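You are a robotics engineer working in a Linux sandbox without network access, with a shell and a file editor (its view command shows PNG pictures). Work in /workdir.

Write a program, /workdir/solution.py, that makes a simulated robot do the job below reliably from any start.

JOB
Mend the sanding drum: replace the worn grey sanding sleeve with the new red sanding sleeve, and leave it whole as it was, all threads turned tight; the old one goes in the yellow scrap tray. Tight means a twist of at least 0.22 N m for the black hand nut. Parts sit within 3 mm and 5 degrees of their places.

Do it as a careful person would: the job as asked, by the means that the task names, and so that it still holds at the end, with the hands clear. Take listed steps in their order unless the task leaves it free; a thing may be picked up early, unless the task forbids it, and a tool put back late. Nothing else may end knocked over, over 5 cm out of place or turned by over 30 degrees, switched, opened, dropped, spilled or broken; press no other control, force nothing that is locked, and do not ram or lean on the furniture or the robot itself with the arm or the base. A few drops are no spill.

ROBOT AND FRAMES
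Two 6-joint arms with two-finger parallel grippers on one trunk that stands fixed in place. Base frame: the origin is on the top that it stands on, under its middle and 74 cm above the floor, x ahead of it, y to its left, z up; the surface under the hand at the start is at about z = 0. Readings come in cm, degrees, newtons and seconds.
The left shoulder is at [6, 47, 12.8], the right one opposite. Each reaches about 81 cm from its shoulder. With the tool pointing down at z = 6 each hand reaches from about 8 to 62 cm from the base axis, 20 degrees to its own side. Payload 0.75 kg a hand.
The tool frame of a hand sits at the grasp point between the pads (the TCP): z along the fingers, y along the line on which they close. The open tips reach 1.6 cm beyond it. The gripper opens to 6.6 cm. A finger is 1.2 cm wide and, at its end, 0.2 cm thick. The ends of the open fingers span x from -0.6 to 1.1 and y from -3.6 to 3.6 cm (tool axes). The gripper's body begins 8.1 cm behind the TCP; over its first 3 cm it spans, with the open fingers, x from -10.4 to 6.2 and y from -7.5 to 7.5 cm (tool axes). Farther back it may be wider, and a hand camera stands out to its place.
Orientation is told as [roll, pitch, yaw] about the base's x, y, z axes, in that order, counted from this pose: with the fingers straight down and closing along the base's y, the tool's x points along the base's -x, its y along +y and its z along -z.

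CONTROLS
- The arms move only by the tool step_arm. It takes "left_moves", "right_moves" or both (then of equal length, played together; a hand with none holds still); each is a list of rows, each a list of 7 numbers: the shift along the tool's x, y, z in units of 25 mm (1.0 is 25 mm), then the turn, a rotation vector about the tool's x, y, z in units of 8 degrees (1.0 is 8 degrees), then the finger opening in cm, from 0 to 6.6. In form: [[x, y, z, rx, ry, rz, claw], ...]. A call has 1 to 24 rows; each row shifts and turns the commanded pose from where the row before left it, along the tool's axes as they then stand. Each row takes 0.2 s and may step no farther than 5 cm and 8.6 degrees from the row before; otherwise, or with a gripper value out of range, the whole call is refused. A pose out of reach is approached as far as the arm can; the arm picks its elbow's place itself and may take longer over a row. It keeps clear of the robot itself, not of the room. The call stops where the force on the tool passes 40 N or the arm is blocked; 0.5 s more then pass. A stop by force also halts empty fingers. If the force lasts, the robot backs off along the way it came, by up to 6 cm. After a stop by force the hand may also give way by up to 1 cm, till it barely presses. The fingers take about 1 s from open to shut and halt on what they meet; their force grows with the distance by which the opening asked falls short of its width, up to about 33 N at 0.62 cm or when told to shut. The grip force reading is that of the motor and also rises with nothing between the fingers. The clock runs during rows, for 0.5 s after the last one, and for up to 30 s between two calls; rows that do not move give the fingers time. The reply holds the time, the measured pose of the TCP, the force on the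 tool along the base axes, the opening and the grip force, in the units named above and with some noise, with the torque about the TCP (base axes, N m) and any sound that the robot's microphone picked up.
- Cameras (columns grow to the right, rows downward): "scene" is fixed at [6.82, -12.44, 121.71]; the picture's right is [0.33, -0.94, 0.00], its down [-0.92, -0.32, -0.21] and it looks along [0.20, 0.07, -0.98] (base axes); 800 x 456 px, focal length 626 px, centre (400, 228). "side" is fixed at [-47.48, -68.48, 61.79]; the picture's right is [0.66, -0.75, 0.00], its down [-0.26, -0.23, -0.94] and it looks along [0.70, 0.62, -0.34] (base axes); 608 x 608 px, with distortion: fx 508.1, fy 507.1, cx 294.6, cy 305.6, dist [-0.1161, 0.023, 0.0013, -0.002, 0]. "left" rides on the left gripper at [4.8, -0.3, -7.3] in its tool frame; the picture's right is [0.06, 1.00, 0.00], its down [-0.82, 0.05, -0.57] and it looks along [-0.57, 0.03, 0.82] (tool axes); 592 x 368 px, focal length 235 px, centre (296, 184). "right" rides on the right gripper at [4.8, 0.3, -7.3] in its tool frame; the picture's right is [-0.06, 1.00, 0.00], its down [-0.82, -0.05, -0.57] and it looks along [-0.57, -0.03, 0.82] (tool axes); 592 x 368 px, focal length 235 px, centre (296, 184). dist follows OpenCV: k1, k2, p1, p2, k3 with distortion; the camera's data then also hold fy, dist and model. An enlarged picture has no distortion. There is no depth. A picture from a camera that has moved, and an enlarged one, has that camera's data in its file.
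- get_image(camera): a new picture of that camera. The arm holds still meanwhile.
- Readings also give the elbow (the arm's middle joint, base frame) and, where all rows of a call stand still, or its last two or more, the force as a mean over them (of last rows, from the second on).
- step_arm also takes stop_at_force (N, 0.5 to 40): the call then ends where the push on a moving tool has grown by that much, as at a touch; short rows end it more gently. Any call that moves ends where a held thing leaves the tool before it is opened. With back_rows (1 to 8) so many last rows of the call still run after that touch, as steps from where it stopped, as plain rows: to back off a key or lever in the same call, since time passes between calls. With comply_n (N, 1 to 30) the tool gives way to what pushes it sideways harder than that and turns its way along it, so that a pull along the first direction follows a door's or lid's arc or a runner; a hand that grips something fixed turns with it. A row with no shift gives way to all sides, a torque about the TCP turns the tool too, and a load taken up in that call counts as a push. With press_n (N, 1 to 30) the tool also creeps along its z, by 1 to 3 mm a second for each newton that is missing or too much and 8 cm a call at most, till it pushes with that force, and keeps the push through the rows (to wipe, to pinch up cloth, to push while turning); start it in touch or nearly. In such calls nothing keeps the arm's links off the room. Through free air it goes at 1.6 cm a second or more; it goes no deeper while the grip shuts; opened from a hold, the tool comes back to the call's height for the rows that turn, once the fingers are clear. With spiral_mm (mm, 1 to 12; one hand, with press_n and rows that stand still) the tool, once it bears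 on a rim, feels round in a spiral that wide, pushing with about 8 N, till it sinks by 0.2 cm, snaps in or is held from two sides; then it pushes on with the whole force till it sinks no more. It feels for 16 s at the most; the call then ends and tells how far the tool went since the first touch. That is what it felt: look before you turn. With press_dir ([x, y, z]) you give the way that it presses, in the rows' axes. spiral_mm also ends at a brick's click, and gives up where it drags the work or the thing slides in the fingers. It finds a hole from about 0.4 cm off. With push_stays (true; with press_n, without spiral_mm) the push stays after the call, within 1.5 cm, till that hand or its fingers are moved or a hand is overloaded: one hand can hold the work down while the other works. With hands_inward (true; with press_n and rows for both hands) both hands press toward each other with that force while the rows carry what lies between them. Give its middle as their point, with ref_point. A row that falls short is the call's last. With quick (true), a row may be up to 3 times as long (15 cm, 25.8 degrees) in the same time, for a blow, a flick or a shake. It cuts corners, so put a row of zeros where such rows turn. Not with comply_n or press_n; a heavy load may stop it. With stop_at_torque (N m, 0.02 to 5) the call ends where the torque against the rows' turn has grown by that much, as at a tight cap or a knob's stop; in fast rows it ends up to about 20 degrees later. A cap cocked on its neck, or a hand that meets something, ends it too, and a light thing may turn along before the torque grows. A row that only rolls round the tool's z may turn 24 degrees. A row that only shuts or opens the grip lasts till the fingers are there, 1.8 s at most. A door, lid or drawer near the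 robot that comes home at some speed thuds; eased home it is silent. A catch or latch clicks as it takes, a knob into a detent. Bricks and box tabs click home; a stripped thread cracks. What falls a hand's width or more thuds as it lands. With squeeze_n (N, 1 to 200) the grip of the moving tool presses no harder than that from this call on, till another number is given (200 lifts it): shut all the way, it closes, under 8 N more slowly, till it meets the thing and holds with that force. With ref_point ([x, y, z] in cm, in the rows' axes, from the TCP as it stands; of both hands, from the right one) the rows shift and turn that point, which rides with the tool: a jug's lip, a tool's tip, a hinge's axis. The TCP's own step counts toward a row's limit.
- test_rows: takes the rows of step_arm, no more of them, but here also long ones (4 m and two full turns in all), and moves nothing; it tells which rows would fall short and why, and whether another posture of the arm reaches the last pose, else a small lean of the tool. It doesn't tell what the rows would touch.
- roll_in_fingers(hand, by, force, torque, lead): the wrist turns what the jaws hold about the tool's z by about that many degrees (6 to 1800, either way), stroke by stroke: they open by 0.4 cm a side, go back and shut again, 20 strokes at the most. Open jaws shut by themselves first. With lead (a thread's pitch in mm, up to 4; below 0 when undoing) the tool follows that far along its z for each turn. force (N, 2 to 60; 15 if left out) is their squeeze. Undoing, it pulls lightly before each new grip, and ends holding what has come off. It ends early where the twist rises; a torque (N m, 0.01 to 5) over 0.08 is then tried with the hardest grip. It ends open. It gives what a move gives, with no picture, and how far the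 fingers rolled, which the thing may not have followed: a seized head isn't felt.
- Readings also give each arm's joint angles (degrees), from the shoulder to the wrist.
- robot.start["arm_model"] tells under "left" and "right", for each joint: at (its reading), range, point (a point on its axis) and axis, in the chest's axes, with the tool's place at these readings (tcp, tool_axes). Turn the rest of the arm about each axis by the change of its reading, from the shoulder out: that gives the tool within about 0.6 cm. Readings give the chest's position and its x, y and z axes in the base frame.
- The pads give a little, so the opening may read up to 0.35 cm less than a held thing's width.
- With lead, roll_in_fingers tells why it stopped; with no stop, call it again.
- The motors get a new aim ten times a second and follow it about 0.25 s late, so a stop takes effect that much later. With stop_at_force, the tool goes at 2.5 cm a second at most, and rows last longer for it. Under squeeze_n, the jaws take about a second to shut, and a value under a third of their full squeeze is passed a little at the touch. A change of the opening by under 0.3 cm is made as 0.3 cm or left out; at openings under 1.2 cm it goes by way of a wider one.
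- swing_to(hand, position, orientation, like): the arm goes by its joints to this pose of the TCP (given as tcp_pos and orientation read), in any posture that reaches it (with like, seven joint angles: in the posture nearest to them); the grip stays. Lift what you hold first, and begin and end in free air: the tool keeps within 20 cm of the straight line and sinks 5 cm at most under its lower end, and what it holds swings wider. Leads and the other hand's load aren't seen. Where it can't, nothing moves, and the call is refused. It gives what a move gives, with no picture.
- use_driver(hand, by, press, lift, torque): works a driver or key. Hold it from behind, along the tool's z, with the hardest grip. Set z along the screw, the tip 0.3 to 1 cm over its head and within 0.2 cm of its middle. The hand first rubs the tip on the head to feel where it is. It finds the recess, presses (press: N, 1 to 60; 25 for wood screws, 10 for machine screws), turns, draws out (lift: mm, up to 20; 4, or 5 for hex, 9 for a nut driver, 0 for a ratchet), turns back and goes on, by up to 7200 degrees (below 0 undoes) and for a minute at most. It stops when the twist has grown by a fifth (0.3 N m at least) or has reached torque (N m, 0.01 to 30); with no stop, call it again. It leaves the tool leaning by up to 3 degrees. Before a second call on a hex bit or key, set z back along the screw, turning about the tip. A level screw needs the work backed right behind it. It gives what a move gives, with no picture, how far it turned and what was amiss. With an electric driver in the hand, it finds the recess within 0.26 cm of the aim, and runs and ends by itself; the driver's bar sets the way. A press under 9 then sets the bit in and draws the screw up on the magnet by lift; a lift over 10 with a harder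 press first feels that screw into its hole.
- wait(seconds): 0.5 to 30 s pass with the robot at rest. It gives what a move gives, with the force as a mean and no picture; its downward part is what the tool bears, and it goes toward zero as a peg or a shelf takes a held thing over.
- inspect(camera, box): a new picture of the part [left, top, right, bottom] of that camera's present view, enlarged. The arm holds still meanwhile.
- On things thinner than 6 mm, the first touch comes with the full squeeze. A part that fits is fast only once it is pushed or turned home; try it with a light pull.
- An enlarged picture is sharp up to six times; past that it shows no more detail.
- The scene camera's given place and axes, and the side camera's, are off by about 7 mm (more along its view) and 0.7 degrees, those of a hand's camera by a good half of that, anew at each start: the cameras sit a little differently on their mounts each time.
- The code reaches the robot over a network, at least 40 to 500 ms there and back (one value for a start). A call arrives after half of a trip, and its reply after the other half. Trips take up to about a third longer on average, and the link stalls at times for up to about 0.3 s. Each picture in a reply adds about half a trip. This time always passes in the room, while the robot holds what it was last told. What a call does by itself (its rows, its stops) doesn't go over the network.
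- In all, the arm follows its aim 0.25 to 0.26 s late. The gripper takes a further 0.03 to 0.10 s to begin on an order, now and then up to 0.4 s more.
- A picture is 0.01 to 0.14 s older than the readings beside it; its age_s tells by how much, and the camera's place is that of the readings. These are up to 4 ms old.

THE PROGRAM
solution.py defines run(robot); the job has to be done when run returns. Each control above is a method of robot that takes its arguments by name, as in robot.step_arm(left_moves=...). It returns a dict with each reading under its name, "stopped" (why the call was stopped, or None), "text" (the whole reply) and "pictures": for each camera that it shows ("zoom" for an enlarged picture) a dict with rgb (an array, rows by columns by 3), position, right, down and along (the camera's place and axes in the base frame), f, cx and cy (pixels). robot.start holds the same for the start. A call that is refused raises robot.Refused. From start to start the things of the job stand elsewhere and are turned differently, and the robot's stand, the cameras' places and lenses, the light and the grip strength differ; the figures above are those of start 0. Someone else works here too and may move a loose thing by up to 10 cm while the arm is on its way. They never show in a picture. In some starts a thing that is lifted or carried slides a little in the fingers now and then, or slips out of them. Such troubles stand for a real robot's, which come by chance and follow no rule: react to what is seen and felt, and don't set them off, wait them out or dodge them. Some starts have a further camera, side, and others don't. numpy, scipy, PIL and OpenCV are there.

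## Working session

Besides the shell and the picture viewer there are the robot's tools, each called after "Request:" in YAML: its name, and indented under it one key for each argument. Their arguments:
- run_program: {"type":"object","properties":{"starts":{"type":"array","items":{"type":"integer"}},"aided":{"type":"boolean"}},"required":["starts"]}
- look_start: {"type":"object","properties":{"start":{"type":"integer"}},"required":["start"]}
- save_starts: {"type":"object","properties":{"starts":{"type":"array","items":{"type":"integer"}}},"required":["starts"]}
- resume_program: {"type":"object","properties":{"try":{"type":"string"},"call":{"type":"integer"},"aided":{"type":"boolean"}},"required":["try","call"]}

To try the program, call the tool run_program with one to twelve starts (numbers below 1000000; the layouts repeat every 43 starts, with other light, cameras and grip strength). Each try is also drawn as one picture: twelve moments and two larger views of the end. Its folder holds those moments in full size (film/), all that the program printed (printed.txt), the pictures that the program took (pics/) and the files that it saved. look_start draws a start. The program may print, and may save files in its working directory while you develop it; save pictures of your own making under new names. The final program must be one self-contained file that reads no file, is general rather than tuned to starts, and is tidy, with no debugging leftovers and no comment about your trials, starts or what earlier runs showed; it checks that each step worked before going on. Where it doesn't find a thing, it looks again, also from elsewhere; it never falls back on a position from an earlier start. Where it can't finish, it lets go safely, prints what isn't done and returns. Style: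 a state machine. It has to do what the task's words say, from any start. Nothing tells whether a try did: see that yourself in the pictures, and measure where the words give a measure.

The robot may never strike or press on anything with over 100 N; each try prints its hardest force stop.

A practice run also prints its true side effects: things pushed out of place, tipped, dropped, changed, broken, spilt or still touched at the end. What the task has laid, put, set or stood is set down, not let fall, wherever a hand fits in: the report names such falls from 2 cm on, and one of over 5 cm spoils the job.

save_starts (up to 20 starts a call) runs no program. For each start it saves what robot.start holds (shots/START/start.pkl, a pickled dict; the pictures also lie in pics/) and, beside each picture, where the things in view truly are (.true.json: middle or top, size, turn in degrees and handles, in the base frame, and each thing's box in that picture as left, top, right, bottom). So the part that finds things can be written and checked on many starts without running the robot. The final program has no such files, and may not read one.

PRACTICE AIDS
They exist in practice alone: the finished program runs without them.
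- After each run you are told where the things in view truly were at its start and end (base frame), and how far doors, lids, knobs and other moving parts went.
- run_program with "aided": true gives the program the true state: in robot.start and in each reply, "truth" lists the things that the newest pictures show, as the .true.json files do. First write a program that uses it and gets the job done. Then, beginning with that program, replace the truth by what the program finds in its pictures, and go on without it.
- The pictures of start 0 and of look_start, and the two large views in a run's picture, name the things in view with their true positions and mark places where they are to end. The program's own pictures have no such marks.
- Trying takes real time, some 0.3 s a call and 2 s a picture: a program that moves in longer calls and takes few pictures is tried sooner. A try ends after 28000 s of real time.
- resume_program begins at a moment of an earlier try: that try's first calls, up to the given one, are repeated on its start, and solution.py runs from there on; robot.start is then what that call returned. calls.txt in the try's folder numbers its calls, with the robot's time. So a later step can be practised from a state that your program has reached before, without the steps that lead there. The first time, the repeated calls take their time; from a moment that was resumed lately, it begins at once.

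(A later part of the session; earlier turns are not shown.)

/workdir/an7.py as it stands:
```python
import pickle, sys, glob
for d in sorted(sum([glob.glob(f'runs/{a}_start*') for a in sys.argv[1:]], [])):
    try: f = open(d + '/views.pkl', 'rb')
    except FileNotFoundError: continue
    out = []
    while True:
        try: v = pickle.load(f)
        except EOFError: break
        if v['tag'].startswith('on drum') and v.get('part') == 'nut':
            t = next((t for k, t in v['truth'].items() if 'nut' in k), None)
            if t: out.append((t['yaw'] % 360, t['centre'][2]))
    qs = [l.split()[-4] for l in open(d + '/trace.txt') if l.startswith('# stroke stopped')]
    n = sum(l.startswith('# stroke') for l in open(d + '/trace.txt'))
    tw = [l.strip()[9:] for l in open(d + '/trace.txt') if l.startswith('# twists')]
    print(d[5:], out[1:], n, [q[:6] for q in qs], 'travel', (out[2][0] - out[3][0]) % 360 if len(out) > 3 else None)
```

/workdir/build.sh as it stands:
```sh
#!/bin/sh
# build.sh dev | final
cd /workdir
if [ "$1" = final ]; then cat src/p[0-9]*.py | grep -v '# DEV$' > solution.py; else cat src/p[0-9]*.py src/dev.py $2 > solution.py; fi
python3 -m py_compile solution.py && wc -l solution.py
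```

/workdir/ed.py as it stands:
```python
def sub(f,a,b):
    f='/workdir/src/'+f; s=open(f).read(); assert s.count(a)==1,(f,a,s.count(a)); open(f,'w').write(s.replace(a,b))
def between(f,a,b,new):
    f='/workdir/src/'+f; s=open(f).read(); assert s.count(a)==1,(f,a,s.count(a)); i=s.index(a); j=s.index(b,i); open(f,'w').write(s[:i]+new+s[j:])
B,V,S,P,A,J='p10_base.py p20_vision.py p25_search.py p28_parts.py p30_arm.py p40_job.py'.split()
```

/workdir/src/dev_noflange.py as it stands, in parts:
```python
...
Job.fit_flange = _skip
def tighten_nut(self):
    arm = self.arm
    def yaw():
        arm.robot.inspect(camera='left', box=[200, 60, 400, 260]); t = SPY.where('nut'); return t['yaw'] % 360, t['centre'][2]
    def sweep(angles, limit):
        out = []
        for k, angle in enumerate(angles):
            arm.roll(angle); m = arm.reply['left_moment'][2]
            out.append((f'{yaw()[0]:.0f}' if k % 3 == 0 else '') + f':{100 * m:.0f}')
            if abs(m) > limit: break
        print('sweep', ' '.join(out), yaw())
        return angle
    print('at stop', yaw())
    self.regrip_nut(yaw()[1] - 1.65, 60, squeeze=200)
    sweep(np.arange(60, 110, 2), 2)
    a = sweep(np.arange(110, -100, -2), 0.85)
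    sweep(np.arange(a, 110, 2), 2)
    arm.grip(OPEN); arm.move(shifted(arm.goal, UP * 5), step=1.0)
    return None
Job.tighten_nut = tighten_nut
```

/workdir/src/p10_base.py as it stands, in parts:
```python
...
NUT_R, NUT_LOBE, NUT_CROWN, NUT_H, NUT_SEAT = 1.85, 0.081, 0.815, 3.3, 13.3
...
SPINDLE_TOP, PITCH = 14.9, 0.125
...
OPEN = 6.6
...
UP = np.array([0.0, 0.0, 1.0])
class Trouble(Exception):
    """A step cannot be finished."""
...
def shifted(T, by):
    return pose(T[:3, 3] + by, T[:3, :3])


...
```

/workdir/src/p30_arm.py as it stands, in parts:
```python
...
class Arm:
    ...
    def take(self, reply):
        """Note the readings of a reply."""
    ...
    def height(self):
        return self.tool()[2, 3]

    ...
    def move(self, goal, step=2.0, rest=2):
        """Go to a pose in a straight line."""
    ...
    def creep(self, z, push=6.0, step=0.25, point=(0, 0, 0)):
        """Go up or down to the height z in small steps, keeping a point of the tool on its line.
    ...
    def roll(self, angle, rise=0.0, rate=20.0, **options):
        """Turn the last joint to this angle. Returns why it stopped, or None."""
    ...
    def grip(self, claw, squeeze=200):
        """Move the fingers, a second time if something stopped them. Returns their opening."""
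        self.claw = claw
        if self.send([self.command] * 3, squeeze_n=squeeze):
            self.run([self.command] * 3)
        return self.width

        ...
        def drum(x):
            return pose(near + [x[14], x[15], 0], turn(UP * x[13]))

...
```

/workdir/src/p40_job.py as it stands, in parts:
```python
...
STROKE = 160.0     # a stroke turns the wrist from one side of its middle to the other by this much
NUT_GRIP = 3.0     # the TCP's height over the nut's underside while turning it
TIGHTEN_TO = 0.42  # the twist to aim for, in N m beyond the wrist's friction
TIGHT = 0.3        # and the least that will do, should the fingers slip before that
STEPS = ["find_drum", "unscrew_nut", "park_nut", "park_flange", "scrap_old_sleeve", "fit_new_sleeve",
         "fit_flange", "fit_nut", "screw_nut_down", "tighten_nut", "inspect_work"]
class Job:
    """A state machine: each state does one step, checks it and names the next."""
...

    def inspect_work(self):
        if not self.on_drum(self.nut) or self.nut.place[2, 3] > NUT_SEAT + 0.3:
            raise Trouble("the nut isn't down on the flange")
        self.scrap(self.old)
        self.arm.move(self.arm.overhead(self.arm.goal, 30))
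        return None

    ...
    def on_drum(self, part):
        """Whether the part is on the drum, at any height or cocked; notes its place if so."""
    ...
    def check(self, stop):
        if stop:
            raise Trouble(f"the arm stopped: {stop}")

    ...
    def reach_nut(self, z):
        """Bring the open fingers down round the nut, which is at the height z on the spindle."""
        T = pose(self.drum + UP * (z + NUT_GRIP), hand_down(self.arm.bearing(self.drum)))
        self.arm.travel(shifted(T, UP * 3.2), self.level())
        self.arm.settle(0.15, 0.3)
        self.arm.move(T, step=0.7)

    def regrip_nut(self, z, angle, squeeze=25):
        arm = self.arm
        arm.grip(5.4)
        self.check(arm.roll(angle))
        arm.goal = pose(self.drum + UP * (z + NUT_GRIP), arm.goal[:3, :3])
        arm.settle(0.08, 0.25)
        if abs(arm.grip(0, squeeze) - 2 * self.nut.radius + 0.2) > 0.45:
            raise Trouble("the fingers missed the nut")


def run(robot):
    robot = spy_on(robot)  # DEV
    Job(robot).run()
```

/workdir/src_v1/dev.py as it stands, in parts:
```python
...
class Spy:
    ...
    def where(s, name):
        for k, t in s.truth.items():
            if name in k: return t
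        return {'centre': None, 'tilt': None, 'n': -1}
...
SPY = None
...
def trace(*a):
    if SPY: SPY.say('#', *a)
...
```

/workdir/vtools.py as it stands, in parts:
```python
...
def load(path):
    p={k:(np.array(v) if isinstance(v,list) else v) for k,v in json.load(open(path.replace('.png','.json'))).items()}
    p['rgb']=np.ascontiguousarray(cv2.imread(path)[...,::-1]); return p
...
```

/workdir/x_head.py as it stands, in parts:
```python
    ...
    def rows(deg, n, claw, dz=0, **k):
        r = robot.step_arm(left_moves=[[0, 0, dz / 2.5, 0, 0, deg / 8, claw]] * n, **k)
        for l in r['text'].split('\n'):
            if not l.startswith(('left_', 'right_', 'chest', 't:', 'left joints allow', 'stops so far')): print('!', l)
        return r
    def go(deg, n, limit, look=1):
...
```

Request:
run_program:
  starts: [212,213,202,147]
  aided: true

```text
start 212: the program ran to its end; ended at 1122 s after 778 calls; force stops 0; side effects: none; picture: runs/046_start212/film.png
truly, at the start (base frame, cm): new red sanding sleeve middle [9.7, 15.3, 3.8], turned -62.0 degrees; aluminium drum flange middle [30.8, 14.7, 12.7], turned -90.0 degrees; black hand nut middle [30.8, 14.7, 15.0], turned -90.0 degrees; worn grey sanding sleeve middle [30.8, 14.7, 8.4], turned -90.0 degrees; yellow scrap tray top [19.7, 29.2, 0.4], turned -86.0 degrees; leaflet middle [54.2, -44.8, 13.3], turned -90.0 degrees; yellow scrap tray middle [19.7, 29.2, 1.8], turned -86.0 degrees; leaflet middle [50.0, 22.7, 13.3], turned -92.0 degrees; cork backing block middle [21.8, -21.8, 1.5], turned -90.0 degrees; turned cherry bowl middle [34.8, -16.3, 2.8], turned -90.0 degrees
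truly, at the end (base frame, cm): rubber drum core middle [30.8, 14.7, 8.4], turned -91.0 degrees; new red sanding sleeve middle [30.9, 14.7, 8.3], turned -36.0 degrees; aluminium drum flange middle [30.7, 14.7, 12.7], turned 150.0 degrees; black hand nut middle [30.8, 14.7, 14.9], turned 143.0 degrees; worn grey sanding sleeve middle [20.3, 28.3, 4.2], turned -90.0 degrees; yellow scrap tray top [19.7, 29.2, 0.4], turned -86.0 degrees; leaflet middle [50.0, 22.7, 13.3], turned -92.0 degrees; yellow scrap tray middle [19.7, 29.2, 1.8], turned -86.0 degrees; leaflet middle [54.2, -44.8, 13.3], turned -90.0 degrees; turned cherry bowl middle [34.8, -16.3, 2.8], turned -90.0 degrees; cork backing block middle [21.8, -21.8, 1.5], turned -90.0 degrees
The drum has its new sleeve, the nut is tight and the old sleeve is in the tray.

start 213: the program ran to its end; ended at 1003 s after 780 calls; force stops 0; side effects: none; picture: runs/046_start213/film.png
truly, at the start (base frame, cm): new red sanding sleeve middle [23.9, 19.0, 3.8], turned 80.0 degrees; aluminium drum flange middle [30.8, 14.7, 12.7], turned -90.0 degrees; black hand nut middle [30.8, 14.7, 15.0], turned -90.0 degrees; worn grey sanding sleeve middle [30.8, 14.7, 8.4], turned -90.0 degrees; yellow scrap tray top [22.7, 33.7, 0.4], turned -65.0 degrees; leaflet middle [50.9, 24.5, 13.3], turned -86.0 degrees; leaflet middle [54.2, -44.8, 13.3], turned -90.0 degrees; yellow scrap tray middle [22.7, 33.7, 1.8], turned -65.0 degrees; cork backing block middle [21.8, -21.8, 1.5], turned -90.0 degrees; turned cherry bowl middle [34.8, -16.3, 2.8], turned -90.0 degrees
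truly, at the end (base frame, cm): rubber drum core middle [30.8, 14.7, 8.4], turned -95.0 degrees; new red sanding sleeve middle [30.8, 14.8, 8.4], turned 54.0 degrees; aluminium drum flange middle [30.7, 14.7, 12.7], turned -89.0 degrees; black hand nut middle [30.8, 14.7, 14.9], turned 164.0 degrees; worn grey sanding sleeve middle [24.2, 32.3, 4.2], turned -81.0 degrees; yellow scrap tray top [22.7, 33.7, 0.4], turned -65.0 degrees; leaflet middle [50.9, 24.5, 13.3], turned -86.0 degrees; yellow scrap tray middle [22.7, 33.7, 1.8], turned -65.0 degrees; leaflet middle [54.2, -44.8, 13.3], turned -90.0 degrees; turned cherry bowl middle [34.8, -16.3, 2.8], turned -90.0 degrees; cork backing block middle [21.8, -21.8, 1.5], turned -90.0 degrees
The drum has its new sleeve, the nut is tight and the old sleeve is in the tray.

start 202: the program ran to its end; ended at 1182 s after 813 calls; force stops 0; side effects: none; picture: runs/046_start202/film.png
truly, at the start (base frame, cm): new red sanding sleeve middle [33.6, -2.8, 3.8], turned 111.0 degrees; aluminium drum flange middle [35.8, 14.7, 12.7], turned -90.0 degrees; black hand nut middle [35.8, 14.7, 15.0], turned -90.0 degrees; worn grey sanding sleeve middle [35.8, 14.7, 8.4], turned -90.0 degrees; yellow scrap tray top [30.4, 31.4, 0.4], turned -110.0 degrees; yellow scrap tray middle [30.4, 31.4, 1.8], turned -110.0 degrees; leaflet middle [59.2, -44.8, 13.3], turned -90.0 degrees; leaflet middle [58.3, 26.1, 13.3], turned -91.0 degrees; cork backing block middle [26.8, -21.8, 1.5], turned -90.0 degrees; turned cherry bowl middle [39.8, -16.3, 2.8], turned -90.0 degrees
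truly, at the end (base frame, cm): rubber drum core middle [35.8, 14.7, 8.3], turned -90.0 degrees; new red sanding sleeve middle [35.8, 14.6, 8.3], turned -177.0 degrees; aluminium drum flange middle [35.7, 14.7, 12.7], turned -86.0 degrees; black hand nut middle [35.8, 14.7, 14.9], turned 107.0 degrees; worn grey sanding sleeve middle [30.4, 31.4, 4.2], turned -76.0 degrees; yellow scrap tray top [30.4, 31.4, 0.4], turned -110.0 degrees; yellow scrap tray middle [30.4, 31.4, 1.8], turned -110.0 degrees; leaflet middle [58.3, 26.1, 13.3], turned -91.0 degrees; turned cherry bowl middle [39.8, -16.3, 2.8], turned -90.0 degrees; leaflet middle [59.2, -44.8, 13.3], turned -90.0 degrees; cork backing block middle [26.8, -21.8, 1.5], turned -90.0 degrees
The drum has its new sleeve, the nut is tight and the old sleeve is in the tray.

start 147: the program ran to its end; ended at 1008 s after 705 calls; force stops 0; side effects: none; picture: runs/046_start147/film.png
truly, at the start (base frame, cm): new red sanding sleeve middle [23.3, 2.0, 3.8], turned 50.0 degrees; aluminium drum flange middle [30.8, 14.7, 12.7], turned -90.0 degrees; black hand nut middle [30.8, 14.7, 15.0], turned -90.0 degrees; worn grey sanding sleeve middle [30.8, 14.7, 8.4], turned -90.0 degrees; yellow scrap tray top [32.8, 29.0, 0.4], turned -101.0 degrees; leaflet middle [54.2, -44.8, 13.3], turned -90.0 degrees; yellow scrap tray middle [32.8, 29.0, 1.8], turned -101.0 degrees; leaflet middle [52.8, 21.2, 13.3], turned -88.0 degrees; cork backing block middle [21.8, -21.8, 1.5], turned -90.0 degrees; turned cherry bowl middle [34.8, -16.3, 2.8], turned -90.0 degrees
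truly, at the end (base frame, cm): rubber drum core middle [30.8, 14.7, 8.3], turned -89.0 degrees; new red sanding sleeve middle [30.8, 14.6, 8.3], turned 64.0 degrees; aluminium drum flange middle [30.8, 14.7, 12.7], turned -93.0 degrees; black hand nut middle [30.8, 14.7, 14.9], turned 49.0 degrees; worn grey sanding sleeve middle [32.7, 28.9, 4.2], turned -72.0 degrees; yellow scrap tray top [32.8, 29.0, 0.4], turned -101.0 degrees; yellow scrap tray middle [32.8, 29.0, 1.8], turned -101.0 degrees; leaflet middle [52.8, 21.2, 13.3], turned -88.0 degrees; leaflet middle [54.2, -44.8, 13.3], turned -90.0 degrees; turned cherry bowl middle [34.8, -16.3, 2.8], turned -90.0 degrees; cork backing block middle [21.8, -21.8, 1.5], turned -90.0 degrees
The drum has its new sleeve, the nut is tight and the old sleeve is in the tray.
```

```bash
cd /workdir && for d in runs/046_start*; do echo "== $d"; grep "^# \(at stop\|sweep\)" $d/trace.txt; done; python3 an7.py 046
```

```text
== runs/046_start147
# at stop (149.0, 14.9)
# sweep 149:1[14.9] 150:-30 154:-25 157:-24 160:-17 163:-13 166:-11 169:-9[15.0] 172:-2 175:-8 179:-5 181:-6 184:-5 187:-3 190:-7 194:-3 196:-8 g 27.6
# sweep 198:-4[15.0] 196:6 193:8 190:9 187:6 184:7 181:5 178:6 175:5 172:4 169:10 166:14 163:11[14.9] 160:7 157:11 154:8 152:28 148:19 145:4 144:46 141:51 138:39 135:45 133:59 132:79 128:46 127:72 127:73 126:57 125:63 125:71 124:75 123:58 123:63 122:61 122:61 119:25 116:25 113:25 110:24 108:54 108:80 104:22 100:26 98:23 95:38 93:54 90:54 88:55 84:22 81:21 78:25 75:22 72:19 71:55 70:74 68:84 68:80 67:77 66:69 61:13 58:20 57:54 55:72 54:82 54:77 53:54 53:53 51:30 50:62 50:58 50:40 50:48 50:43 49:24 48:22 48:33 48:38 48:21 48:16 48:21 48:13 48:15 48:22 48:14 48:24 g 27.9
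# sweep 48:1[14.9] 48:56 48:62 48:75 48:82 48:79 48:74 48:62 48:62 48:70 48:89 47:81 47:75 g 28.5
# sweep 47:4[14.9] 47:-54 48:-58 48:-67 48:-77 48:-84 48:-76 48:-72 48:-54 48:-62 48:-76 48:-83 49:-81 49:-73 g 28.1
== runs/046_start202
# at stop (149.0, 14.9)
# sweep 150:6[14.9] 151:-20 154:-18 157:-25 160:-16 163:-17 167:-4 170:-7[15.0] 173:-6 176:-5 179:-6 182:-4 185:-9 188:-1 191:-4 194:-4 197:-6 g 30.9
# sweep 199:-12[15.0] 197:3 194:4 191:7 187:4 185:5 182:7 179:4 176:7 173:11 170:9 167:14 164:12[14.9] 161:18 158:7 155:12 152:20 150:31 147:36 144:44 140:14 139:56 138:60 136:66 134:67 132:79 131:85 130:76 130:76 129:70 129:54 128:63 128:72 127:71 126:84 126:76 125:69 125:64 125:57 124:72 124:77 123:81 123:83 122:69 122:57 122:62 121:71 121:82 121:87 120:82 120:70 120:54 119:61 119:66 119:81 118:89 118:75 118:70 118:57 117:66 117:76 114:17 114:85 113:80 108:21 105:21 102:12 100:22 98:52 98:52 98:62 98:71 97:71 97:61 97:64 97:57 97:63 97:62 95:33 93:33 92:40 92:59 92:59 92:39 92:34 92:54 92:30 92:42 92:49 92:56 92:66 g 26.8
# sweep 92:4[14.9] 92:61 92:73 92:86 92:76 92:75 91:66 91:64 91:68 91:84 91:98 91:79 91:71 g 31.2
# sweep 91:-11[14.9] 91:-69 91:-68 91:-59 92:-67 92:-84 92:-88 92:-77 93:-73 93:-53 93:-65 93:-71 93:-85 94:-82 94:-72 94:-71 94:-56 95:-69 95:-77 95:-90 95:-77 96:-74 96:-57 96:-65 96:-77 97:-87 97:-81 97:-74 97:-67 97:-56 98:-67 98:-82 98:-88 99:-70 99:-66 99:-55 99:-64 99:-72 100:-87 100:-84 100:-74 101:-72 101:-60 101:-63 101:-80 102:-80 102:-77 102:-72 103:-62 103:-58 103:-68 106:-14 106:-71 107:-82 g 31.0
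== runs/046_start212
# at stop (163.0, 14.9)
# sweep 164:0[14.9] 166:-7 169:-8 172:-6 175:-7 179:-2 181:-8 184:-9 187:-9[15.0] 190:-11 193:-6 197:-4 200:-4 202:-10 205:-6 208:-6 211:-5 g 28.9
# sweep 213:-4[15.0] 211:8 208:9 205:9 202:7 199:7 196:9 193:8 190:13 187:7 184:11 182:19[14.9] 178:18 175:23 173:24 170:29 167:32 164:34 162:42 158:39 156:48 153:63 151:70 149:77 148:79 146:82 144:90 144:84 143:74 143:70 141:42 140:62 140:75 139:80 138:96 138:79 138:77 137:60 137:67 137:80 136:93 136:97 135:76 135:75 135:63 132:9 130:53 130:63 129:86 129:94 128:81 128:73 128:61 128:61 127:65 127:81 127:81 126:74 126:67 126:59 126:65 125:81 125:94 125:80 125:75 124:63 124:63 124:76 124:84 123:93 123:82 123:73 123:61 123:61 122:74 122:85 117:17 116:62 116:70 115:72 115:54 115:63 115:68 115:73 114:89 114:58 114:63 114:70 114:60 114:61 114:50 g 23.1
# sweep 114:1[14.9] 114:69 114:71 114:60 114:66 114:80 113:87 113:77 113:74 113:62 113:62 113:73 113:83 g 28.8
# sweep 113:8[14.9] 113:-64 113:-76 114:-84 114:-85 114:-78 115:-67 115:-62 115:-64 115:-87 116:-88 116:-82 117:-73 117:-71 117:-62 118:-76 118:-78 119:-91 119:-81 119:-74 120:-62 120:-64 120:-78 121:-85 121:-93 121:-75 122:-71 122:-55 122:-63 123:-75 123:-80 124:-89 124:-79 125:-78 125:-64 125:-64 125:-77 126:-87 126:-81 127:-72 127:-66 127:-60 128:-67 128:-78 128:-87 133:-16 136:-14 137:-48 139:-70 140:-76 141:-68 141:-64 142:-62 142:-66 g 29.3
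== runs/046_start213
# at stop (148.0, 14.9)
# sweep 148:-5[14.9] 150:-26 153:-11 156:-20 159:-8 163:-8 165:-16 169:-5[15.0] 172:-6 175:-5 178:0 180:-8 184:-5 186:-2 189:-6 193:-5 195:-4 g 32.2
# sweep 198:-4[15.0] 195:5 192:7 189:8 186:8 183:7 180:4 177:5 174:6 171:11 168:8 165:8[14.9] 162:7 159:11 157:28 153:10 151:30 148:36 146:40 143:46 140:35 137:61 135:60 133:64 132:75 130:83 128:83 127:84 126:79 125:78 124:69 123:54 118:12 116:19 112:18 111:51 111:67 110:79 110:91 110:96 110:77 110:70 109:61 109:70 109:83 109:94 109:83 108:73 108:56 108:64 108:78 108:91 108:86 107:77 107:67 107:68 107:76 107:86 106:92 106:79 106:72 106:56 106:71 106:84 105:92 105:80 105:74 105:57 105:61 105:77 g 33.1
# sweep 105:-2[14.9] 105:58 105:63 104:78 104:92 104:98 104:78 104:70 104:62 103:74 103:84 103:91 103:81 102:67 102:53 102:64 102:80 102:90 101:86 101:73 101:66 101:56 101:65 101:82 100:93 100:83 100:71 100:60 100:69 100:83 g 33.1
# sweep 100:4[14.9] 100:-56 100:-76 101:-90 101:-82 101:-79 101:-69 102:-65 102:-71 102:-84 103:-91 103:-82 104:-77 104:-72 104:-65 104:-71 105:-85 106:-91 106:-78 107:-72 107:-64 107:-62 107:-74 108:-83 108:-96 108:-80 109:-76 109:-54 109:-62 110:-74 110:-86 110:-94 111:-84 111:-69 111:-64 112:-71 112:-80 116:-9 119:-13 121:-38 125:-9 126:-47 129:-60 132:-51 135:-43 139:-31 143:-10 146:-5 148:-24 151:-10 154:-20 158:-7 161:-22 164:-13 g 33.1
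046_start147 [(183.0, 15.7), (183.0, 15.7)] 7 ['-120.3'] travel None
046_start202 [(185.0, 15.7), (185.0, 15.7)] 7 ['-120.6'] travel None
046_start212 [(186.0, 15.7), (186.0, 15.7)] 7 ['-106.0'] travel None
046_start213 [(183.0, 15.7), (183.0, 15.7)] 7 ['-119.0'] travel None
```

```bash
cd /workdir && cat > src/dev_sweep.py <<'EOF'


# experiment: the nut's twist against its angle on its first arrival
def screw_nut_down(self):
    arm, nut = self.arm, self.nut
    def yaw():
        arm.robot.inspect(camera='left', box=[200, 60, 400, 260]); t = SPY.where('nut'); return t['yaw'] % 360, t['centre'][2]
    def sweep(angles, stuck):
        out, ys, z = [], [], None
        for k, angle in enumerate(angles):
            stop = arm.roll(angle); m = arm.reply['left_moment'][2]; y, zz = yaw(); ys.append(y)
            out.append(f'{y:.0f}:{100 * m:.0f}' + (f'[{zz}]' if zz != z else '')); z = zz
            if stop: out.append(stop[:60]); break
            if len(ys) > stuck and abs(ys[-1] - ys[-stuck]) < 2.5: break
        trace('sweep', ' '.join(out))
        return angle
    self.on_drum(nut); z = nut.place[2, 3]; trace('at stop: start', yaw())
    self.reach_nut(z)
    for stroke in range(7):
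        self.regrip_nut(z, STROKE)
        if stroke < 2: arm.creep(arm.height() - 0.5, push=3)
        end = -STROKE if stroke < 6 else STROKE - 205
        arm.roll(end, -PITCH * (STROKE - end) / 360, rate=5)
        z = max(NUT_SEAT, z - PITCH * STROKE / 180)
    self.regrip_nut(NUT_SEAT, 80, squeeze=200)
    a = sweep(np.arange(80, -100, -3), 5)
    sweep(np.arange(a, min(a + 85, 100), 3), 12)
    arm.grip(OPEN); arm.move(shifted(arm.goal, UP * 5), step=1.0)
    return None
Job.screw_nut_down = screw_nut_down
_sleeve, _flange = Job.fit_new_sleeve, Job.fit_flange
def fit_new_sleeve(self):
    self.variant = int(self.drum[0] > 34) + int(self.drum[0] > 29)
    trace('at stop: variant', ['no flange', 'whole', 'no sleeve'][self.variant])
    return self.fit_flange if self.variant == 2 else _sleeve(self)
def fit_flange(self):
    return self.fit_nut if self.variant == 0 else _flange(self)
Job.fit_new_sleeve, Job.fit_flange = fit_new_sleeve, fit_flange
EOF
./build.sh dev src/dev_sweep.py; python3 - <<'EOF'
import json,glob
for s in range(0,20):
    t=json.load(open(glob.glob(f'shots/{s}/pics/*scene*.true.json')[0]))
    t = t if isinstance(t,list) else t.get('things',t)
    print(s,[x['centre'][:2] for x in t if 'nut' in x['name']],end='; ')
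EOF
```

```text
1665 solution.py
0 [[30.8, 14.7]]; 1 [[35.8, 14.7]]; 2 [[30.8, 14.7]]; 3 [[30.8, 14.7]]; 4 [[30.8, 14.7]]; 5 [[35.8, 19.7]]; 6 [[30.8, 14.7]]; 7 [[30.8, 14.7]]; 8 [[30.8, 14.7]]; 9 [[40.8, 14.7]]; 10 [[40.8, 14.7]]; 11 [[30.8, 14.7]]; 12 [[30.8, 14.7]]; 13 [[30.8, 14.7]]; 14 [[35.8, 14.7]]; 15 [[40.8, 14.7]]; 16 [[30.8, 14.7]]; 17 [[30.8, 19.7]]; 18 [[30.8, 14.7]]; 19 [[35.8, 14.7]]; 
```

```bash
cd /workdir && sed -i "s/self.variant = .*/self.variant = 1 if self.drum[0] < 33.3 else 2 if self.drum[0] < 38.3 else 0/" src/dev_sweep.py && ./build.sh dev src/dev_sweep.py
```

```text
1665 solution.py
```

Request:
run_program:
  starts: [1,14,9,10,2,3]
  aided: true

```text
start 1: the program ran to its end; ended at 787 s after 495 calls; force stops 0; side effects: none; picture: runs/047_start1/film.png
truly, at the start (base frame, cm): new red sanding sleeve middle [35.7, 0.3, 3.8], turned 174.0 degrees; aluminium drum flange middle [35.8, 14.7, 12.7], turned -90.0 degrees; black hand nut middle [35.8, 14.7, 15.0], turned -90.0 degrees; worn grey sanding sleeve middle [35.8, 14.7, 8.4], turned -90.0 degrees; yellow scrap tray top [21.9, 24.4, 0.4], turned -83.0 degrees; yellow scrap tray middle [21.9, 24.4, 1.8], turned -83.0 degrees; leaflet middle [59.2, -44.8, 13.3], turned -90.0 degrees; leaflet middle [57.2, 18.1, 13.3], turned -90.0 degrees; cork backing block middle [26.8, -21.8, 1.5], turned -90.0 degrees; turned cherry bowl middle [39.8, -16.3, 2.8], turned -90.0 degrees
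truly, at the end (base frame, cm): rubber drum core middle [35.8, 14.7, 8.4], turned -91.0 degrees; new red sanding sleeve middle [35.7, 0.3, 3.8], turned 174.0 degrees; aluminium drum flange middle [35.8, 14.7, 12.7], turned -83.0 degrees; black hand nut middle [35.8, 14.7, 15.0], turned -128.0 degrees; worn grey sanding sleeve middle [21.9, 24.5, 4.2], turned -98.0 degrees; yellow scrap tray top [21.9, 24.4, 0.4], turned -83.0 degrees; leaflet middle [57.2, 18.1, 13.3], turned -90.0 degrees; yellow scrap tray middle [21.9, 24.4, 1.8], turned -83.0 degrees; turned cherry bowl middle [39.8, -16.3, 2.8], turned -90.0 degrees; leaflet middle [59.2, -44.8, 13.3], turned -90.0 degrees; cork backing block middle [26.8, -21.8, 1.5], turned -90.0 degrees
The drum has its new sleeve, the nut is tight and the old sleeve is in the tray.

start 14: the program ran to its end; ended at 796 s after 545 calls; force stops 0; side effects: none; picture: runs/047_start14/film.png
truly, at the start (base frame, cm): new red sanding sleeve middle [36.5, 3.1, 3.8], turned 96.0 degrees; aluminium drum flange middle [35.8, 14.7, 12.7], turned -90.0 degrees; black hand nut middle [35.8, 14.7, 15.0], turned -90.0 degrees; worn grey sanding sleeve middle [35.8, 14.7, 8.4], turned -90.0 degrees; yellow scrap tray top [24.9, 31.5, 0.4], turned -103.0 degrees; yellow scrap tray middle [24.9, 31.5, 1.8], turned -103.0 degrees; leaflet middle [59.2, -44.8, 13.3], turned -90.0 degrees; leaflet middle [54.4, 16.0, 13.3], turned -83.0 degrees; cork backing block middle [26.8, -21.8, 1.5], turned -90.0 degrees; turned cherry bowl middle [39.8, -16.3, 2.8], turned -90.0 degrees
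truly, at the end (base frame, cm): rubber drum core middle [35.8, 14.7, 8.4], turned -90.0 degrees; new red sanding sleeve middle [36.5, 3.1, 3.8], turned 96.0 degrees; aluminium drum flange middle [35.8, 14.7, 12.7], turned -85.0 degrees; black hand nut middle [35.8, 14.7, 14.9], turned 143.0 degrees; worn grey sanding sleeve middle [25.0, 31.7, 4.2], turned -82.0 degrees; yellow scrap tray top [24.9, 31.5, 0.4], turned -103.0 degrees; leaflet middle [54.4, 16.0, 13.3], turned -83.0 degrees; yellow scrap tray middle [24.9, 31.5, 1.8], turned -103.0 degrees; turned cherry bowl middle [39.8, -16.3, 2.8], turned -90.0 degrees; leaflet middle [59.2, -44.8, 13.3], turned -90.0 degrees; cork backing block middle [26.8, -21.8, 1.5], turned -90.0 degrees
The drum has its new sleeve, the nut is tight and the old sleeve is in the tray.

start 9: the program ran to its end; ended at 756 s after 487 calls; force stops 0; side effects: none; picture: runs/047_start9/film.png
truly, at the start (base frame, cm): new red sanding sleeve middle [17.8, 7.1, 3.8], turned -16.0 degrees; aluminium drum flange middle [40.8, 14.7, 12.7], turned -90.0 degrees; black hand nut middle [40.8, 14.7, 15.0], turned -90.0 degrees; worn grey sanding sleeve middle [40.8, 14.7, 8.4], turned -90.0 degrees; yellow scrap tray top [39.2, 32.0, 0.4], turned -92.0 degrees; yellow scrap tray middle [39.2, 32.0, 1.8], turned -92.0 degrees; cork backing block middle [31.8, -21.8, 1.5], turned -90.0 degrees; leaflet middle [59.5, 21.5, 13.3], turned -88.0 degrees; leaflet middle [64.2, -44.8, 13.3], turned -90.0 degrees
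truly, at the end (base frame, cm): rubber drum core middle [40.8, 14.7, 8.4], turned -89.0 degrees; new red sanding sleeve middle [40.8, 14.7, 8.4], turned 11.0 degrees; aluminium drum flange middle [14.8, 19.3, 0.6], turned -119.0 degrees; black hand nut middle [40.8, 14.7, 15.0], turned -115.0 degrees; worn grey sanding sleeve middle [39.2, 32.3, 4.2], turned -70.0 degrees; leaflet middle [59.5, 21.5, 13.3], turned -88.0 degrees; yellow scrap tray middle [39.3, 31.9, 1.8], turned -92.0 degrees; turned cherry bowl middle [44.8, -16.3, 2.8], turned -90.0 degrees; cork backing block middle [31.8, -21.8, 1.5], turned -90.0 degrees; leaflet middle [64.2, -44.8, 13.3], turned -90.0 degrees
The drum has its new sleeve, the nut is tight and the old sleeve is in the tray.

start 10: the program ran to its end; ended at 871 s after 501 calls; force stops 0; side effects: none; picture: runs/047_start10/film.png
truly, at the start (base frame, cm): new red sanding sleeve middle [37.0, 1.2, 3.8], turned 77.0 degrees; aluminium drum flange middle [40.8, 14.7, 12.7], turned -90.0 degrees; black hand nut middle [40.8, 14.7, 15.0], turned -90.0 degrees; worn grey sanding sleeve middle [40.8, 14.7, 8.4], turned -90.0 degrees; yellow scrap tray top [29.8, 32.6, 0.4], turned -84.0 degrees; yellow scrap tray middle [29.8, 32.6, 1.8], turned -84.0 degrees; cork backing block middle [31.8, -21.8, 1.5], turned -90.0 degrees; leaflet middle [61.4, 21.4, 13.3], turned -95.0 degrees; leaflet middle [64.2, -44.8, 13.3], turned -90.0 degrees
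truly, at the end (base frame, cm): rubber drum core middle [40.8, 14.7, 8.4], turned -89.0 degrees; new red sanding sleeve middle [40.8, 14.6, 8.4], turned 91.0 degrees; aluminium drum flange middle [22.7, 3.0, 0.6], turned -116.0 degrees; black hand nut middle [40.8, 14.7, 15.0], turned -110.0 degrees; worn grey sanding sleeve middle [29.9, 32.6, 4.2], turned -77.0 degrees; yellow scrap tray top [29.8, 32.6, 0.4], turned -84.0 degrees; leaflet middle [61.4, 21.4, 13.3], turned -95.0 degrees; yellow scrap tray middle [29.8, 32.6, 1.8], turned -84.0 degrees; turned cherry bowl middle [44.8, -16.3, 2.8], turned -90.0 degrees; cork backing block middle [31.8, -21.8, 1.5], turned -90.0 degrees; leaflet middle [64.2, -44.8, 13.3], turned -90.0 degrees
The drum has its new sleeve, the nut is tight and the old sleeve is in the tray.

start 2: the program ran to its end; ended at 970 s after 557 calls; force stops 0; side effects: none; picture: runs/047_start2/film.png
truly, at the start (base frame, cm): new red sanding sleeve middle [27.8, -4.9, 3.8], turned 175.0 degrees; aluminium drum flange middle [30.8, 14.7, 12.7], turned -90.0 degrees; black hand nut middle [30.8, 14.7, 15.0], turned -90.0 degrees; worn grey sanding sleeve middle [30.8, 14.7, 8.4], turned -90.0 degrees; yellow scrap tray top [17.3, 22.3, 0.4], turned -88.0 degrees; leaflet middle [50.5, 25.3, 13.3], turned -93.0 degrees; leaflet middle [54.2, -44.8, 13.3], turned -90.0 degrees; cork backing block middle [21.8, -21.8, 1.5], turned -90.0 degrees; yellow scrap tray middle [17.3, 22.3, 1.8], turned -88.0 degrees; turned cherry bowl middle [34.8, -16.3, 2.8], turned -90.0 degrees
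truly, at the end (base frame, cm): rubber drum core middle [30.8, 14.7, 8.4], turned -91.0 degrees; new red sanding sleeve middle [30.7, 14.8, 8.4], turned -166.0 degrees; aluminium drum flange middle [30.8, 14.6, 12.7], turned -88.0 degrees; black hand nut middle [30.8, 14.7, 15.0], turned -131.0 degrees; worn grey sanding sleeve middle [17.3, 22.4, 4.2], turned -103.0 degrees; yellow scrap tray top [17.3, 22.3, 0.4], turned -88.0 degrees; yellow scrap tray middle [17.3, 22.3, 1.8], turned -88.0 degrees; leaflet middle [50.5, 25.3, 13.3], turned -93.0 degrees; leaflet middle [54.2, -44.8, 13.3], turned -90.0 degrees; turned cherry bowl middle [34.8, -16.3, 2.8], turned -90.0 degrees; cork backing block middle [21.8, -21.8, 1.5], turned -90.0 degrees
fit_new_sleeve: the new sleeve isn't as it was
The drum has its new sleeve, the nut is tight and the old sleeve is in the tray.

start 3: the program ran to its end; ended at 955 s after 646 calls; force stops 0; side effects: none; picture: runs/047_start3/film.png
truly, at the start (base frame, cm): new red sanding sleeve middle [18.3, 8.5, 3.8], turned -8.0 degrees; aluminium drum flange middle [30.8, 14.7, 12.7], turned -90.0 degrees; black hand nut middle [30.8, 14.7, 15.0], turned -90.0 degrees; worn grey sanding sleeve middle [30.8, 14.7, 8.4], turned -90.0 degrees; yellow scrap tray top [20.1, 28.6, 0.4], turned -58.0 degrees; leaflet middle [54.2, -44.8, 13.3], turned -90.0 degrees; yellow scrap tray middle [20.1, 28.6, 1.8], turned -58.0 degrees; leaflet middle [50.7, 30.5, 13.3], turned -89.0 degrees; cork backing block middle [21.8, -21.8, 1.5], turned -90.0 degrees; turned cherry bowl middle [34.8, -16.3, 2.8], turned -90.0 degrees
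truly, at the end (base frame, cm): rubber drum core middle [30.8, 14.7, 8.4], turned -90.0 degrees; new red sanding sleeve middle [30.8, 14.6, 8.4], turned 12.0 degrees; aluminium drum flange middle [30.8, 14.6, 12.7], turned 110.0 degrees; black hand nut middle [30.8, 14.7, 15.0], turned -170.0 degrees; worn grey sanding sleeve middle [20.7, 27.8, 4.2], turned -91.0 degrees; yellow scrap tray middle [20.1, 28.6, 1.8], turned -58.0 degrees; leaflet middle [50.7, 30.5, 13.3], turned -89.0 degrees; leaflet middle [54.2, -44.8, 13.3], turned -90.0 degrees; turned cherry bowl middle [34.8, -16.3, 2.8], turned -90.0 degrees; cork backing block middle [21.8, -21.8, 1.5], turned -90.0 degrees
park_flange: the arm stopped: stopped in row 4 (left hand): the held thing left the tool; the commanded pose is now the measured one
park_flange: the arm stopped: stopped in row 6 (left hand): the held thing left the tool; the commanded pose is now the measured one
The drum has its new sleeve, the nut is tight and the old sleeve is in the tray.
```

```bash
cd /workdir && for d in runs/047_start*; do echo "== $d"; grep "^# \(at stop\|sweep\)" $d/trace.txt; done
```

```text
== runs/047_start1
# at stop: variant no sleeve
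# at stop: start (194.0, 15.7)
# sweep 235:1[15.0] 232:6 229:8 226:10 223:3 220:5 217:6 214:3 211:7 208:7 205:3 202:2 199:5 196:6 194:17 191:15 188:14[14.9] 185:20 182:22 179:18 176:25 173:30 171:32 168:39 165:48 163:53 161:58 160:65 158:71 156:78 155:84 153:87 153:72 152:67 152:45 152:62
# sweep 152:55[14.9] 152:-27 152:-80 155:-66 158:-60 162:-51 165:-45 168:-37 171:-35 175:-25 178:-18 181:-25 184:-14 187:-18 190:-9[15.0] 193:-15 196:-13 199:-5 202:-9 205:-10 208:-6 211:-6 214:-2 217:-10 220:-4 223:-2 226:-8 229:-9 232:-7
== runs/047_start10
# at stop: variant no flange
# at stop: start (187.0, 15.7)
# sweep 226:-1[15.0] 223:5 220:5 217:6 215:6 211:6 208:4 206:10 202:8 199:3 197:11 194:10 191:15 188:17 185:25 182:22 180:32 177:31 174:37 171:42[14.9] 171:75[15.0] 171:84 171:76 171:74
# sweep 171:67[15.0] 171:-12 173:-29 176:-33 179:-31 182:-24 185:-21 188:-23 191:-19 194:-16 197:-6 200:-9 204:-8 206:-8 209:-8 212:-6 215:-9 218:-3 221:-5 224:0 227:-5 230:-4 233:-3 236:-11 238:-3 241:-6 245:-6 247:-9 250:-7
== runs/047_start14
# at stop: variant no sleeve
# at stop: start (179.0, 15.7)
# sweep 221:-1[15.0] 219:7 216:11 212:7 209:7 207:3 203:8 201:7 197:7 195:5 191:6 188:9 186:5 182:9 180:5 176:7 174:3 170:5 168:8 164:6[14.9] 161:9 158:8 156:5 152:9 149:9 147:7 144:5 141:13 139:32 135:13 134:62 130:60 128:79 126:88 122:55 120:67 118:101 115:65 112:72 112:107 111:95 110:91 109:73 108:78 107:69 107:94 106:106 100:6 97:16 94:9 91:9 89:27 88:80 84:39 80:14 77:12 74:8 72:27 70:53 67:62
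# sweep 67:40[14.9] 67:-23 67:-59 70:-42 74:-4 77:-6 80:-6 83:-5 86:-7 89:-2 92:-6 95:-7 98:-8 102:-3 105:-7 108:-7 110:-6 113:-8 116:-7 120:-8 121:-44 121:-78 123:-87 126:-74 129:-69 133:-45 136:-35 140:-26 143:-27
== runs/047_start2
# at stop: variant whole
# at stop: variant whole
# at stop: start (187.0, 15.7)
# sweep 225:3[15.0] 222:5 220:9 216:6 213:7 210:3 207:4 204:8 201:5 198:7 195:5 192:7 189:8 187:13 184:15 181:16[14.9] 178:16 175:20 172:25 169:27 166:35 164:39 161:46 158:54 156:53 153:65 151:74 150:68 150:62 149:62 149:71
# sweep 148:55[14.9] 148:-22 149:-65 152:-56 156:-52 159:-45 162:-37 165:-30 169:-25 172:-24 175:-19 178:-18 181:-14 184:-9[15.0] 187:-10 190:-13 193:-10 196:-4 199:-5 202:-6 205:-4 208:-7 211:-7 214:-5 217:-2 220:-6 223:-7 227:-7 229:-8
== runs/047_start3
# at stop: variant whole
# at stop: start (190.0, 15.7)
# sweep 229:-5[15.0] 226:8 224:9 220:7 217:5 215:4 212:8 209:7 206:9 203:5 200:8 197:5 194:11 191:8 188:15 185:18[14.9] 183:21 180:22 177:30 173:27 171:30 168:42 165:40 163:50 160:57 158:61 156:67 154:72 153:80 151:90 149:89 147:96 146:101 144:109 143:94 143:88 143:83 138:17 138:70 138:81 138:94 133:26 133:92 133:108 132:89 131:71
# sweep 131:66[14.9] 131:-3 131:-67 132:-77 132:-92 132:-93 132:-76 134:-97 136:-80 136:-80 137:-77 142:-19 143:-55 143:-94 147:-72 150:-72 153:-69 156:-56 159:-54 163:-35 166:-36 169:-33 172:-17 175:-13 179:-3 181:-15 184:-18 187:-9[15.0] 190:-10
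== runs/047_start9
# at stop: variant no flange
# at stop: start (182.0, 15.7)
# sweep 223:-1[15.0] 221:6 218:8 215:5 212:3 208:4 206:6 203:6 200:7 197:8 194:8 191:14 188:13 185:18 182:24 179:25 176:29 174:33 170:39 168:32 166:64[14.9] 166:78[15.0] 166:92[14.9] 166:86
# sweep 166:82[14.9] 166:16[15.0] 167:-35 170:-34 173:-33 176:-29 179:-26 182:-19 185:-18 188:-12 191:-7 195:-2 198:-7 200:-4 203:-8 206:-9 209:-3 212:-8 215:-7 218:-4 221:-6 224:-4 227:-6 230:-6 233:-5 236:-8 239:-10 242:-6 245:-5
```

```bash
cd /workdir && n=$(grep -n "^# sweep" runs/047_start14/trace.txt | head -1 | cut -d: -f1); sed -n "$((n-2)),$((n-1))p" runs/047_start14/trace.txt | cut -c1-130; cat x_head.py > solution.py; cat >> solution.py <<'EOF'
    print(yaw())
    for k in range(5):
        q = rows(0, 1, 5.4)['left_joint angles'][-1]
        rows(0, 2, 5.4); rows(-(80 - q) / 10, 10, 5.4); rows(0, 4, 0, squeeze_n=200)
        go(5, 30, 1.3)
EOF
```

```text
484 step_arm n3  t751.3 [36.03, 14.78, 16.33] [-0.5, 2.1, -142.4] F[-2.8, 1.6, 3.1] Mz0.62 w3.84 g33.7 
485 inspect {'camera': 'left', 'box': [200, 60, 400, 260]}
```

Request:
resume_program:
  try: "047_start14"
  call: 485
  aided: true

```text
start 14: the program ran to its end; ended at 940 s after 321 calls; force stops 0; side effects: sd knob is still touched; picture: runs/048_start14/film.png
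truly, at the start (base frame, cm): new red sanding sleeve middle [36.5, 3.1, 3.8], turned 96.0 degrees; aluminium drum flange middle [35.8, 14.7, 12.7], turned -90.0 degrees; black hand nut middle [35.8, 14.7, 15.0], turned -90.0 degrees; worn grey sanding sleeve middle [35.8, 14.7, 8.4], turned -90.0 degrees; yellow scrap tray top [24.9, 31.5, 0.4], turned -103.0 degrees; yellow scrap tray middle [24.9, 31.5, 1.8], turned -103.0 degrees; leaflet middle [59.2, -44.8, 13.3], turned -90.0 degrees; leaflet middle [54.4, 16.0, 13.3], turned -83.0 degrees; cork backing block middle [26.8, -21.8, 1.5], turned -90.0 degrees; turned cherry bowl middle [39.8, -16.3, 2.8], turned -90.0 degrees
truly, at the end (base frame, cm): rubber drum core middle [35.8, 14.7, 8.3], turned -90.0 degrees; new red sanding sleeve middle [36.5, 3.1, 3.8], turned 96.0 degrees; aluminium drum flange middle [35.8, 14.7, 12.7], turned -86.0 degrees; black hand nut middle [35.8, 14.7, 14.9], turned 19.0 degrees; worn grey sanding sleeve middle [25.0, 31.7, 4.2], turned -82.0 degrees; leaflet middle [54.4, 16.0, 13.3], turned -83.0 degrees; yellow scrap tray middle [24.9, 31.5, 1.8], turned -103.0 degrees; turned cherry bowl middle [39.8, -16.3, 2.8], turned -90.0 degrees; leaflet middle [59.2, -44.8, 13.3], turned -90.0 degrees; cork backing block middle [26.8, -21.8, 1.5], turned -90.0 degrees
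67.0
deg 5 63:39 [12.7, 14.9] 57:7 52:11 48:5 42:10 38:31 38:79 37:45 36:109 35:93 35:73 33:86 33:110 33:95 33:74 33:95 33:115 33:93 33:84 33:104 33:93 33:80 33:93 33:116 33:92 33:79 33:100 33:103 33:89 33:89 F [-1.5, 0.1, 0.0] q -68.4 [('new red s', 96.0), ('aluminium', -86.0), ('black han', 33.0), ('worn grey', -82.0)]
deg 5 33:78 [12.7, 14.9] 26:27 22:37 22:96 21:111 21:93 21:76 21:100 21:117 21:90 21:88 21:110 21:96 21:77 21:87 21:109 20:93 20:81 20:100 20:105 20:88 20:80 20:106 20:97 20:78 20:96 20:120 20:93 20:82 20:101 F [-4.3, 3.1, 0.3] q -66.3 [('new red s', 96.0), ('aluminium', -86.0), ('black han', 20.0), ('worn grey', -82.0)]
deg 5 20:100 [12.7, 14.9] 20:101 20:86 20:82 20:106 20:99 20:71 20:87 20:113 20:95 20:79 20:102 20:103 20:87 20:85 20:112 20:97 20:79 20:100 20:114 20:92 20:82 20:106 20:94 20:76 20:92 20:109 20:88 20:78 20:100 F [-5.7, 4.8, 0.3] q -66.3 [('new red s', 96.0), ('aluminium', -86.0), ('black han', 20.0), ('worn grey', -82.0)]
deg 5 20:88 [12.7, 14.9] 20:116 20:95 20:83 20:105 20:101 20:88 20:92 20:113 20:92 20:82 20:99 20:101 20:85 20:88 20:109 20:98 20:75 20:94 20:109 20:90 20:82 20:101 20:97 20:73 20:89 20:112 20:93 20:77 20:103 F [-3.7, 1.8, 0.5] q -66.1 [('new red s', 96.0), ('aluminium', -86.0), ('black han', 20.0), ('worn grey', -82.0)]
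deg 5 20:100 [12.7, 14.9] 20:112 20:89 20:84 20:106 20:103 20:90 20:88 20:107 20:98 20:76 20:98 20:101 20:92 20:85 20:109 20:94 20:75 20:95 20:114 20:88 19:80 19:104 19:98 19:84 19:87 19:106 19:94 19:80 19:95 F [-1.9, 2.6, 0.0] q -66.3 [('new red s', 96.0), ('aluminium', -86.0), ('black han', 19.0), ('worn grey', -82.0)]
```

```bash
cd /workdir
for d in runs/03[0-2]_start* runs/040_start*; do [ -f $d/trace.txt ] && grep -B1 "^# twists" $d/trace.txt | head -1 | grep -o " g[0-9.]*"; done | sort -u | tr '\n' ' '
python3 - <<'EOF'
from ed import *
sub(J, '''TIGHTEN_TO = 0.42  # the twist to aim for, in N m beyond the wrist's friction
TIGHT = 0.3        # and the least that will do, should the fingers slip before that
''', '''TIGHT = 0.35       # the twist that the nut is to hold, in N m beyond the wrist's friction
HOLD_STEPS = 6     # over so many steps of the wrist in a row
''')
s = open(J).read()
a, b = s.index('    def tighten_nut(self):'), s.index('    def inspect_work(self):')
s = s[:a] + '''    def tighten_nut(self):
        """Turn the nut till it binds, and again till a fresh grip finds that it has stayed so."""
        arm = self.arm
        if self.failures:
            self.reach_nut(NUT_SEAT)
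        for attempt in range(6):
            twists = self.twist_nut(-20 if attempt % 2 else 30, TIGHT if self.failures < 2 else 0.75 * TIGHT)
            holds = attempt > 0 and len(twists) <= HOLD_STEPS + 1
            if holds or max(twists) < TIGHT / 2:
                break
        arm.grip(OPEN)
        arm.move(shifted(arm.goal, UP * 5), step=1.0)
        if max(twists) < TIGHT / 2:
            return self.screw_nut_down
        if not holds:
            raise Trouble("the nut isn't tight yet")
        print(f"The nut holds against {np.median(twists):.2f} N m.")
        return self.inspect_work

''' + s[b:]
s = s.replace('''            raise Trouble("the fingers missed the nut")
''', '''            raise Trouble("the fingers missed the nut")

    def twist_nut(self, start, wanted):
        """With the hardest grip, turn the wrist on from the angle start till the twist stays above
        what is wanted. Returns the twist after each step."""
        arm, twists = self.arm, []
        self.regrip_nut(NUT_SEAT, start, squeeze=200)
        for angle in start - np.arange(2, 60, 2):
            self.check(arm.roll(angle))
            twists.append(arm.reply["left_moment"][2] - self.friction)
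            if len(twists) >= HOLD_STEPS and min(twists[-HOLD_STEPS:]) > wanted:
                break
        trace("twists", " ".join(f"{100 * twist:.0f}" for twist in twists))  # DEV
        return twists
''')
open(J, 'w').write(s)
EOF
cat > src/dev_tight.py <<'EOF'


# after the job, try to undo the nut slowly and log the twist that it takes
_inspect = Job.inspect_work
def inspect_work(self):
    _inspect(self)
    arm = self.arm
    arm.take(arm.robot.wait(seconds=20))
    self.on_drum(self.nut); trace('yaw before', SPY.where('nut')['yaw'] % 360)
    self.reach_nut(NUT_SEAT); self.regrip_nut(NUT_SEAT, 70, squeeze=200)
    out = []
    for angle in np.arange(71, 90, 1.5):
        arm.roll(angle); out.append(arm.reply['left_moment'][2])
    trace('undo', ' '.join(f'{-100 * v:.0f}' for v in out))
    arm.grip(OPEN); arm.move(shifted(arm.goal, UP * 5), step=1.0)
    self.on_drum(self.nut); trace('yaw after', SPY.where('nut')['yaw'] % 360)
Job.inspect_work = inspect_work
EOF
./build.sh dev src/dev_tight.py
```

```text
 g25.4  g25.9  g27.2  g27.6  g28.7  g29.0  g29.3  g30.5  g30.6  g30.8  g30.9  g31.6  g32.0  g32.5  g32.6  g32.7  g32.8  g32.9  g33.0  g33.1  g33.3  g33.4  g33.7 1644 solution.pyTraceback (most recent call last):
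  File "<stdin>", line 7, in <module>
FileNotFoundError: [Errno 2] No such file or directory: 'p40_job.py'
```

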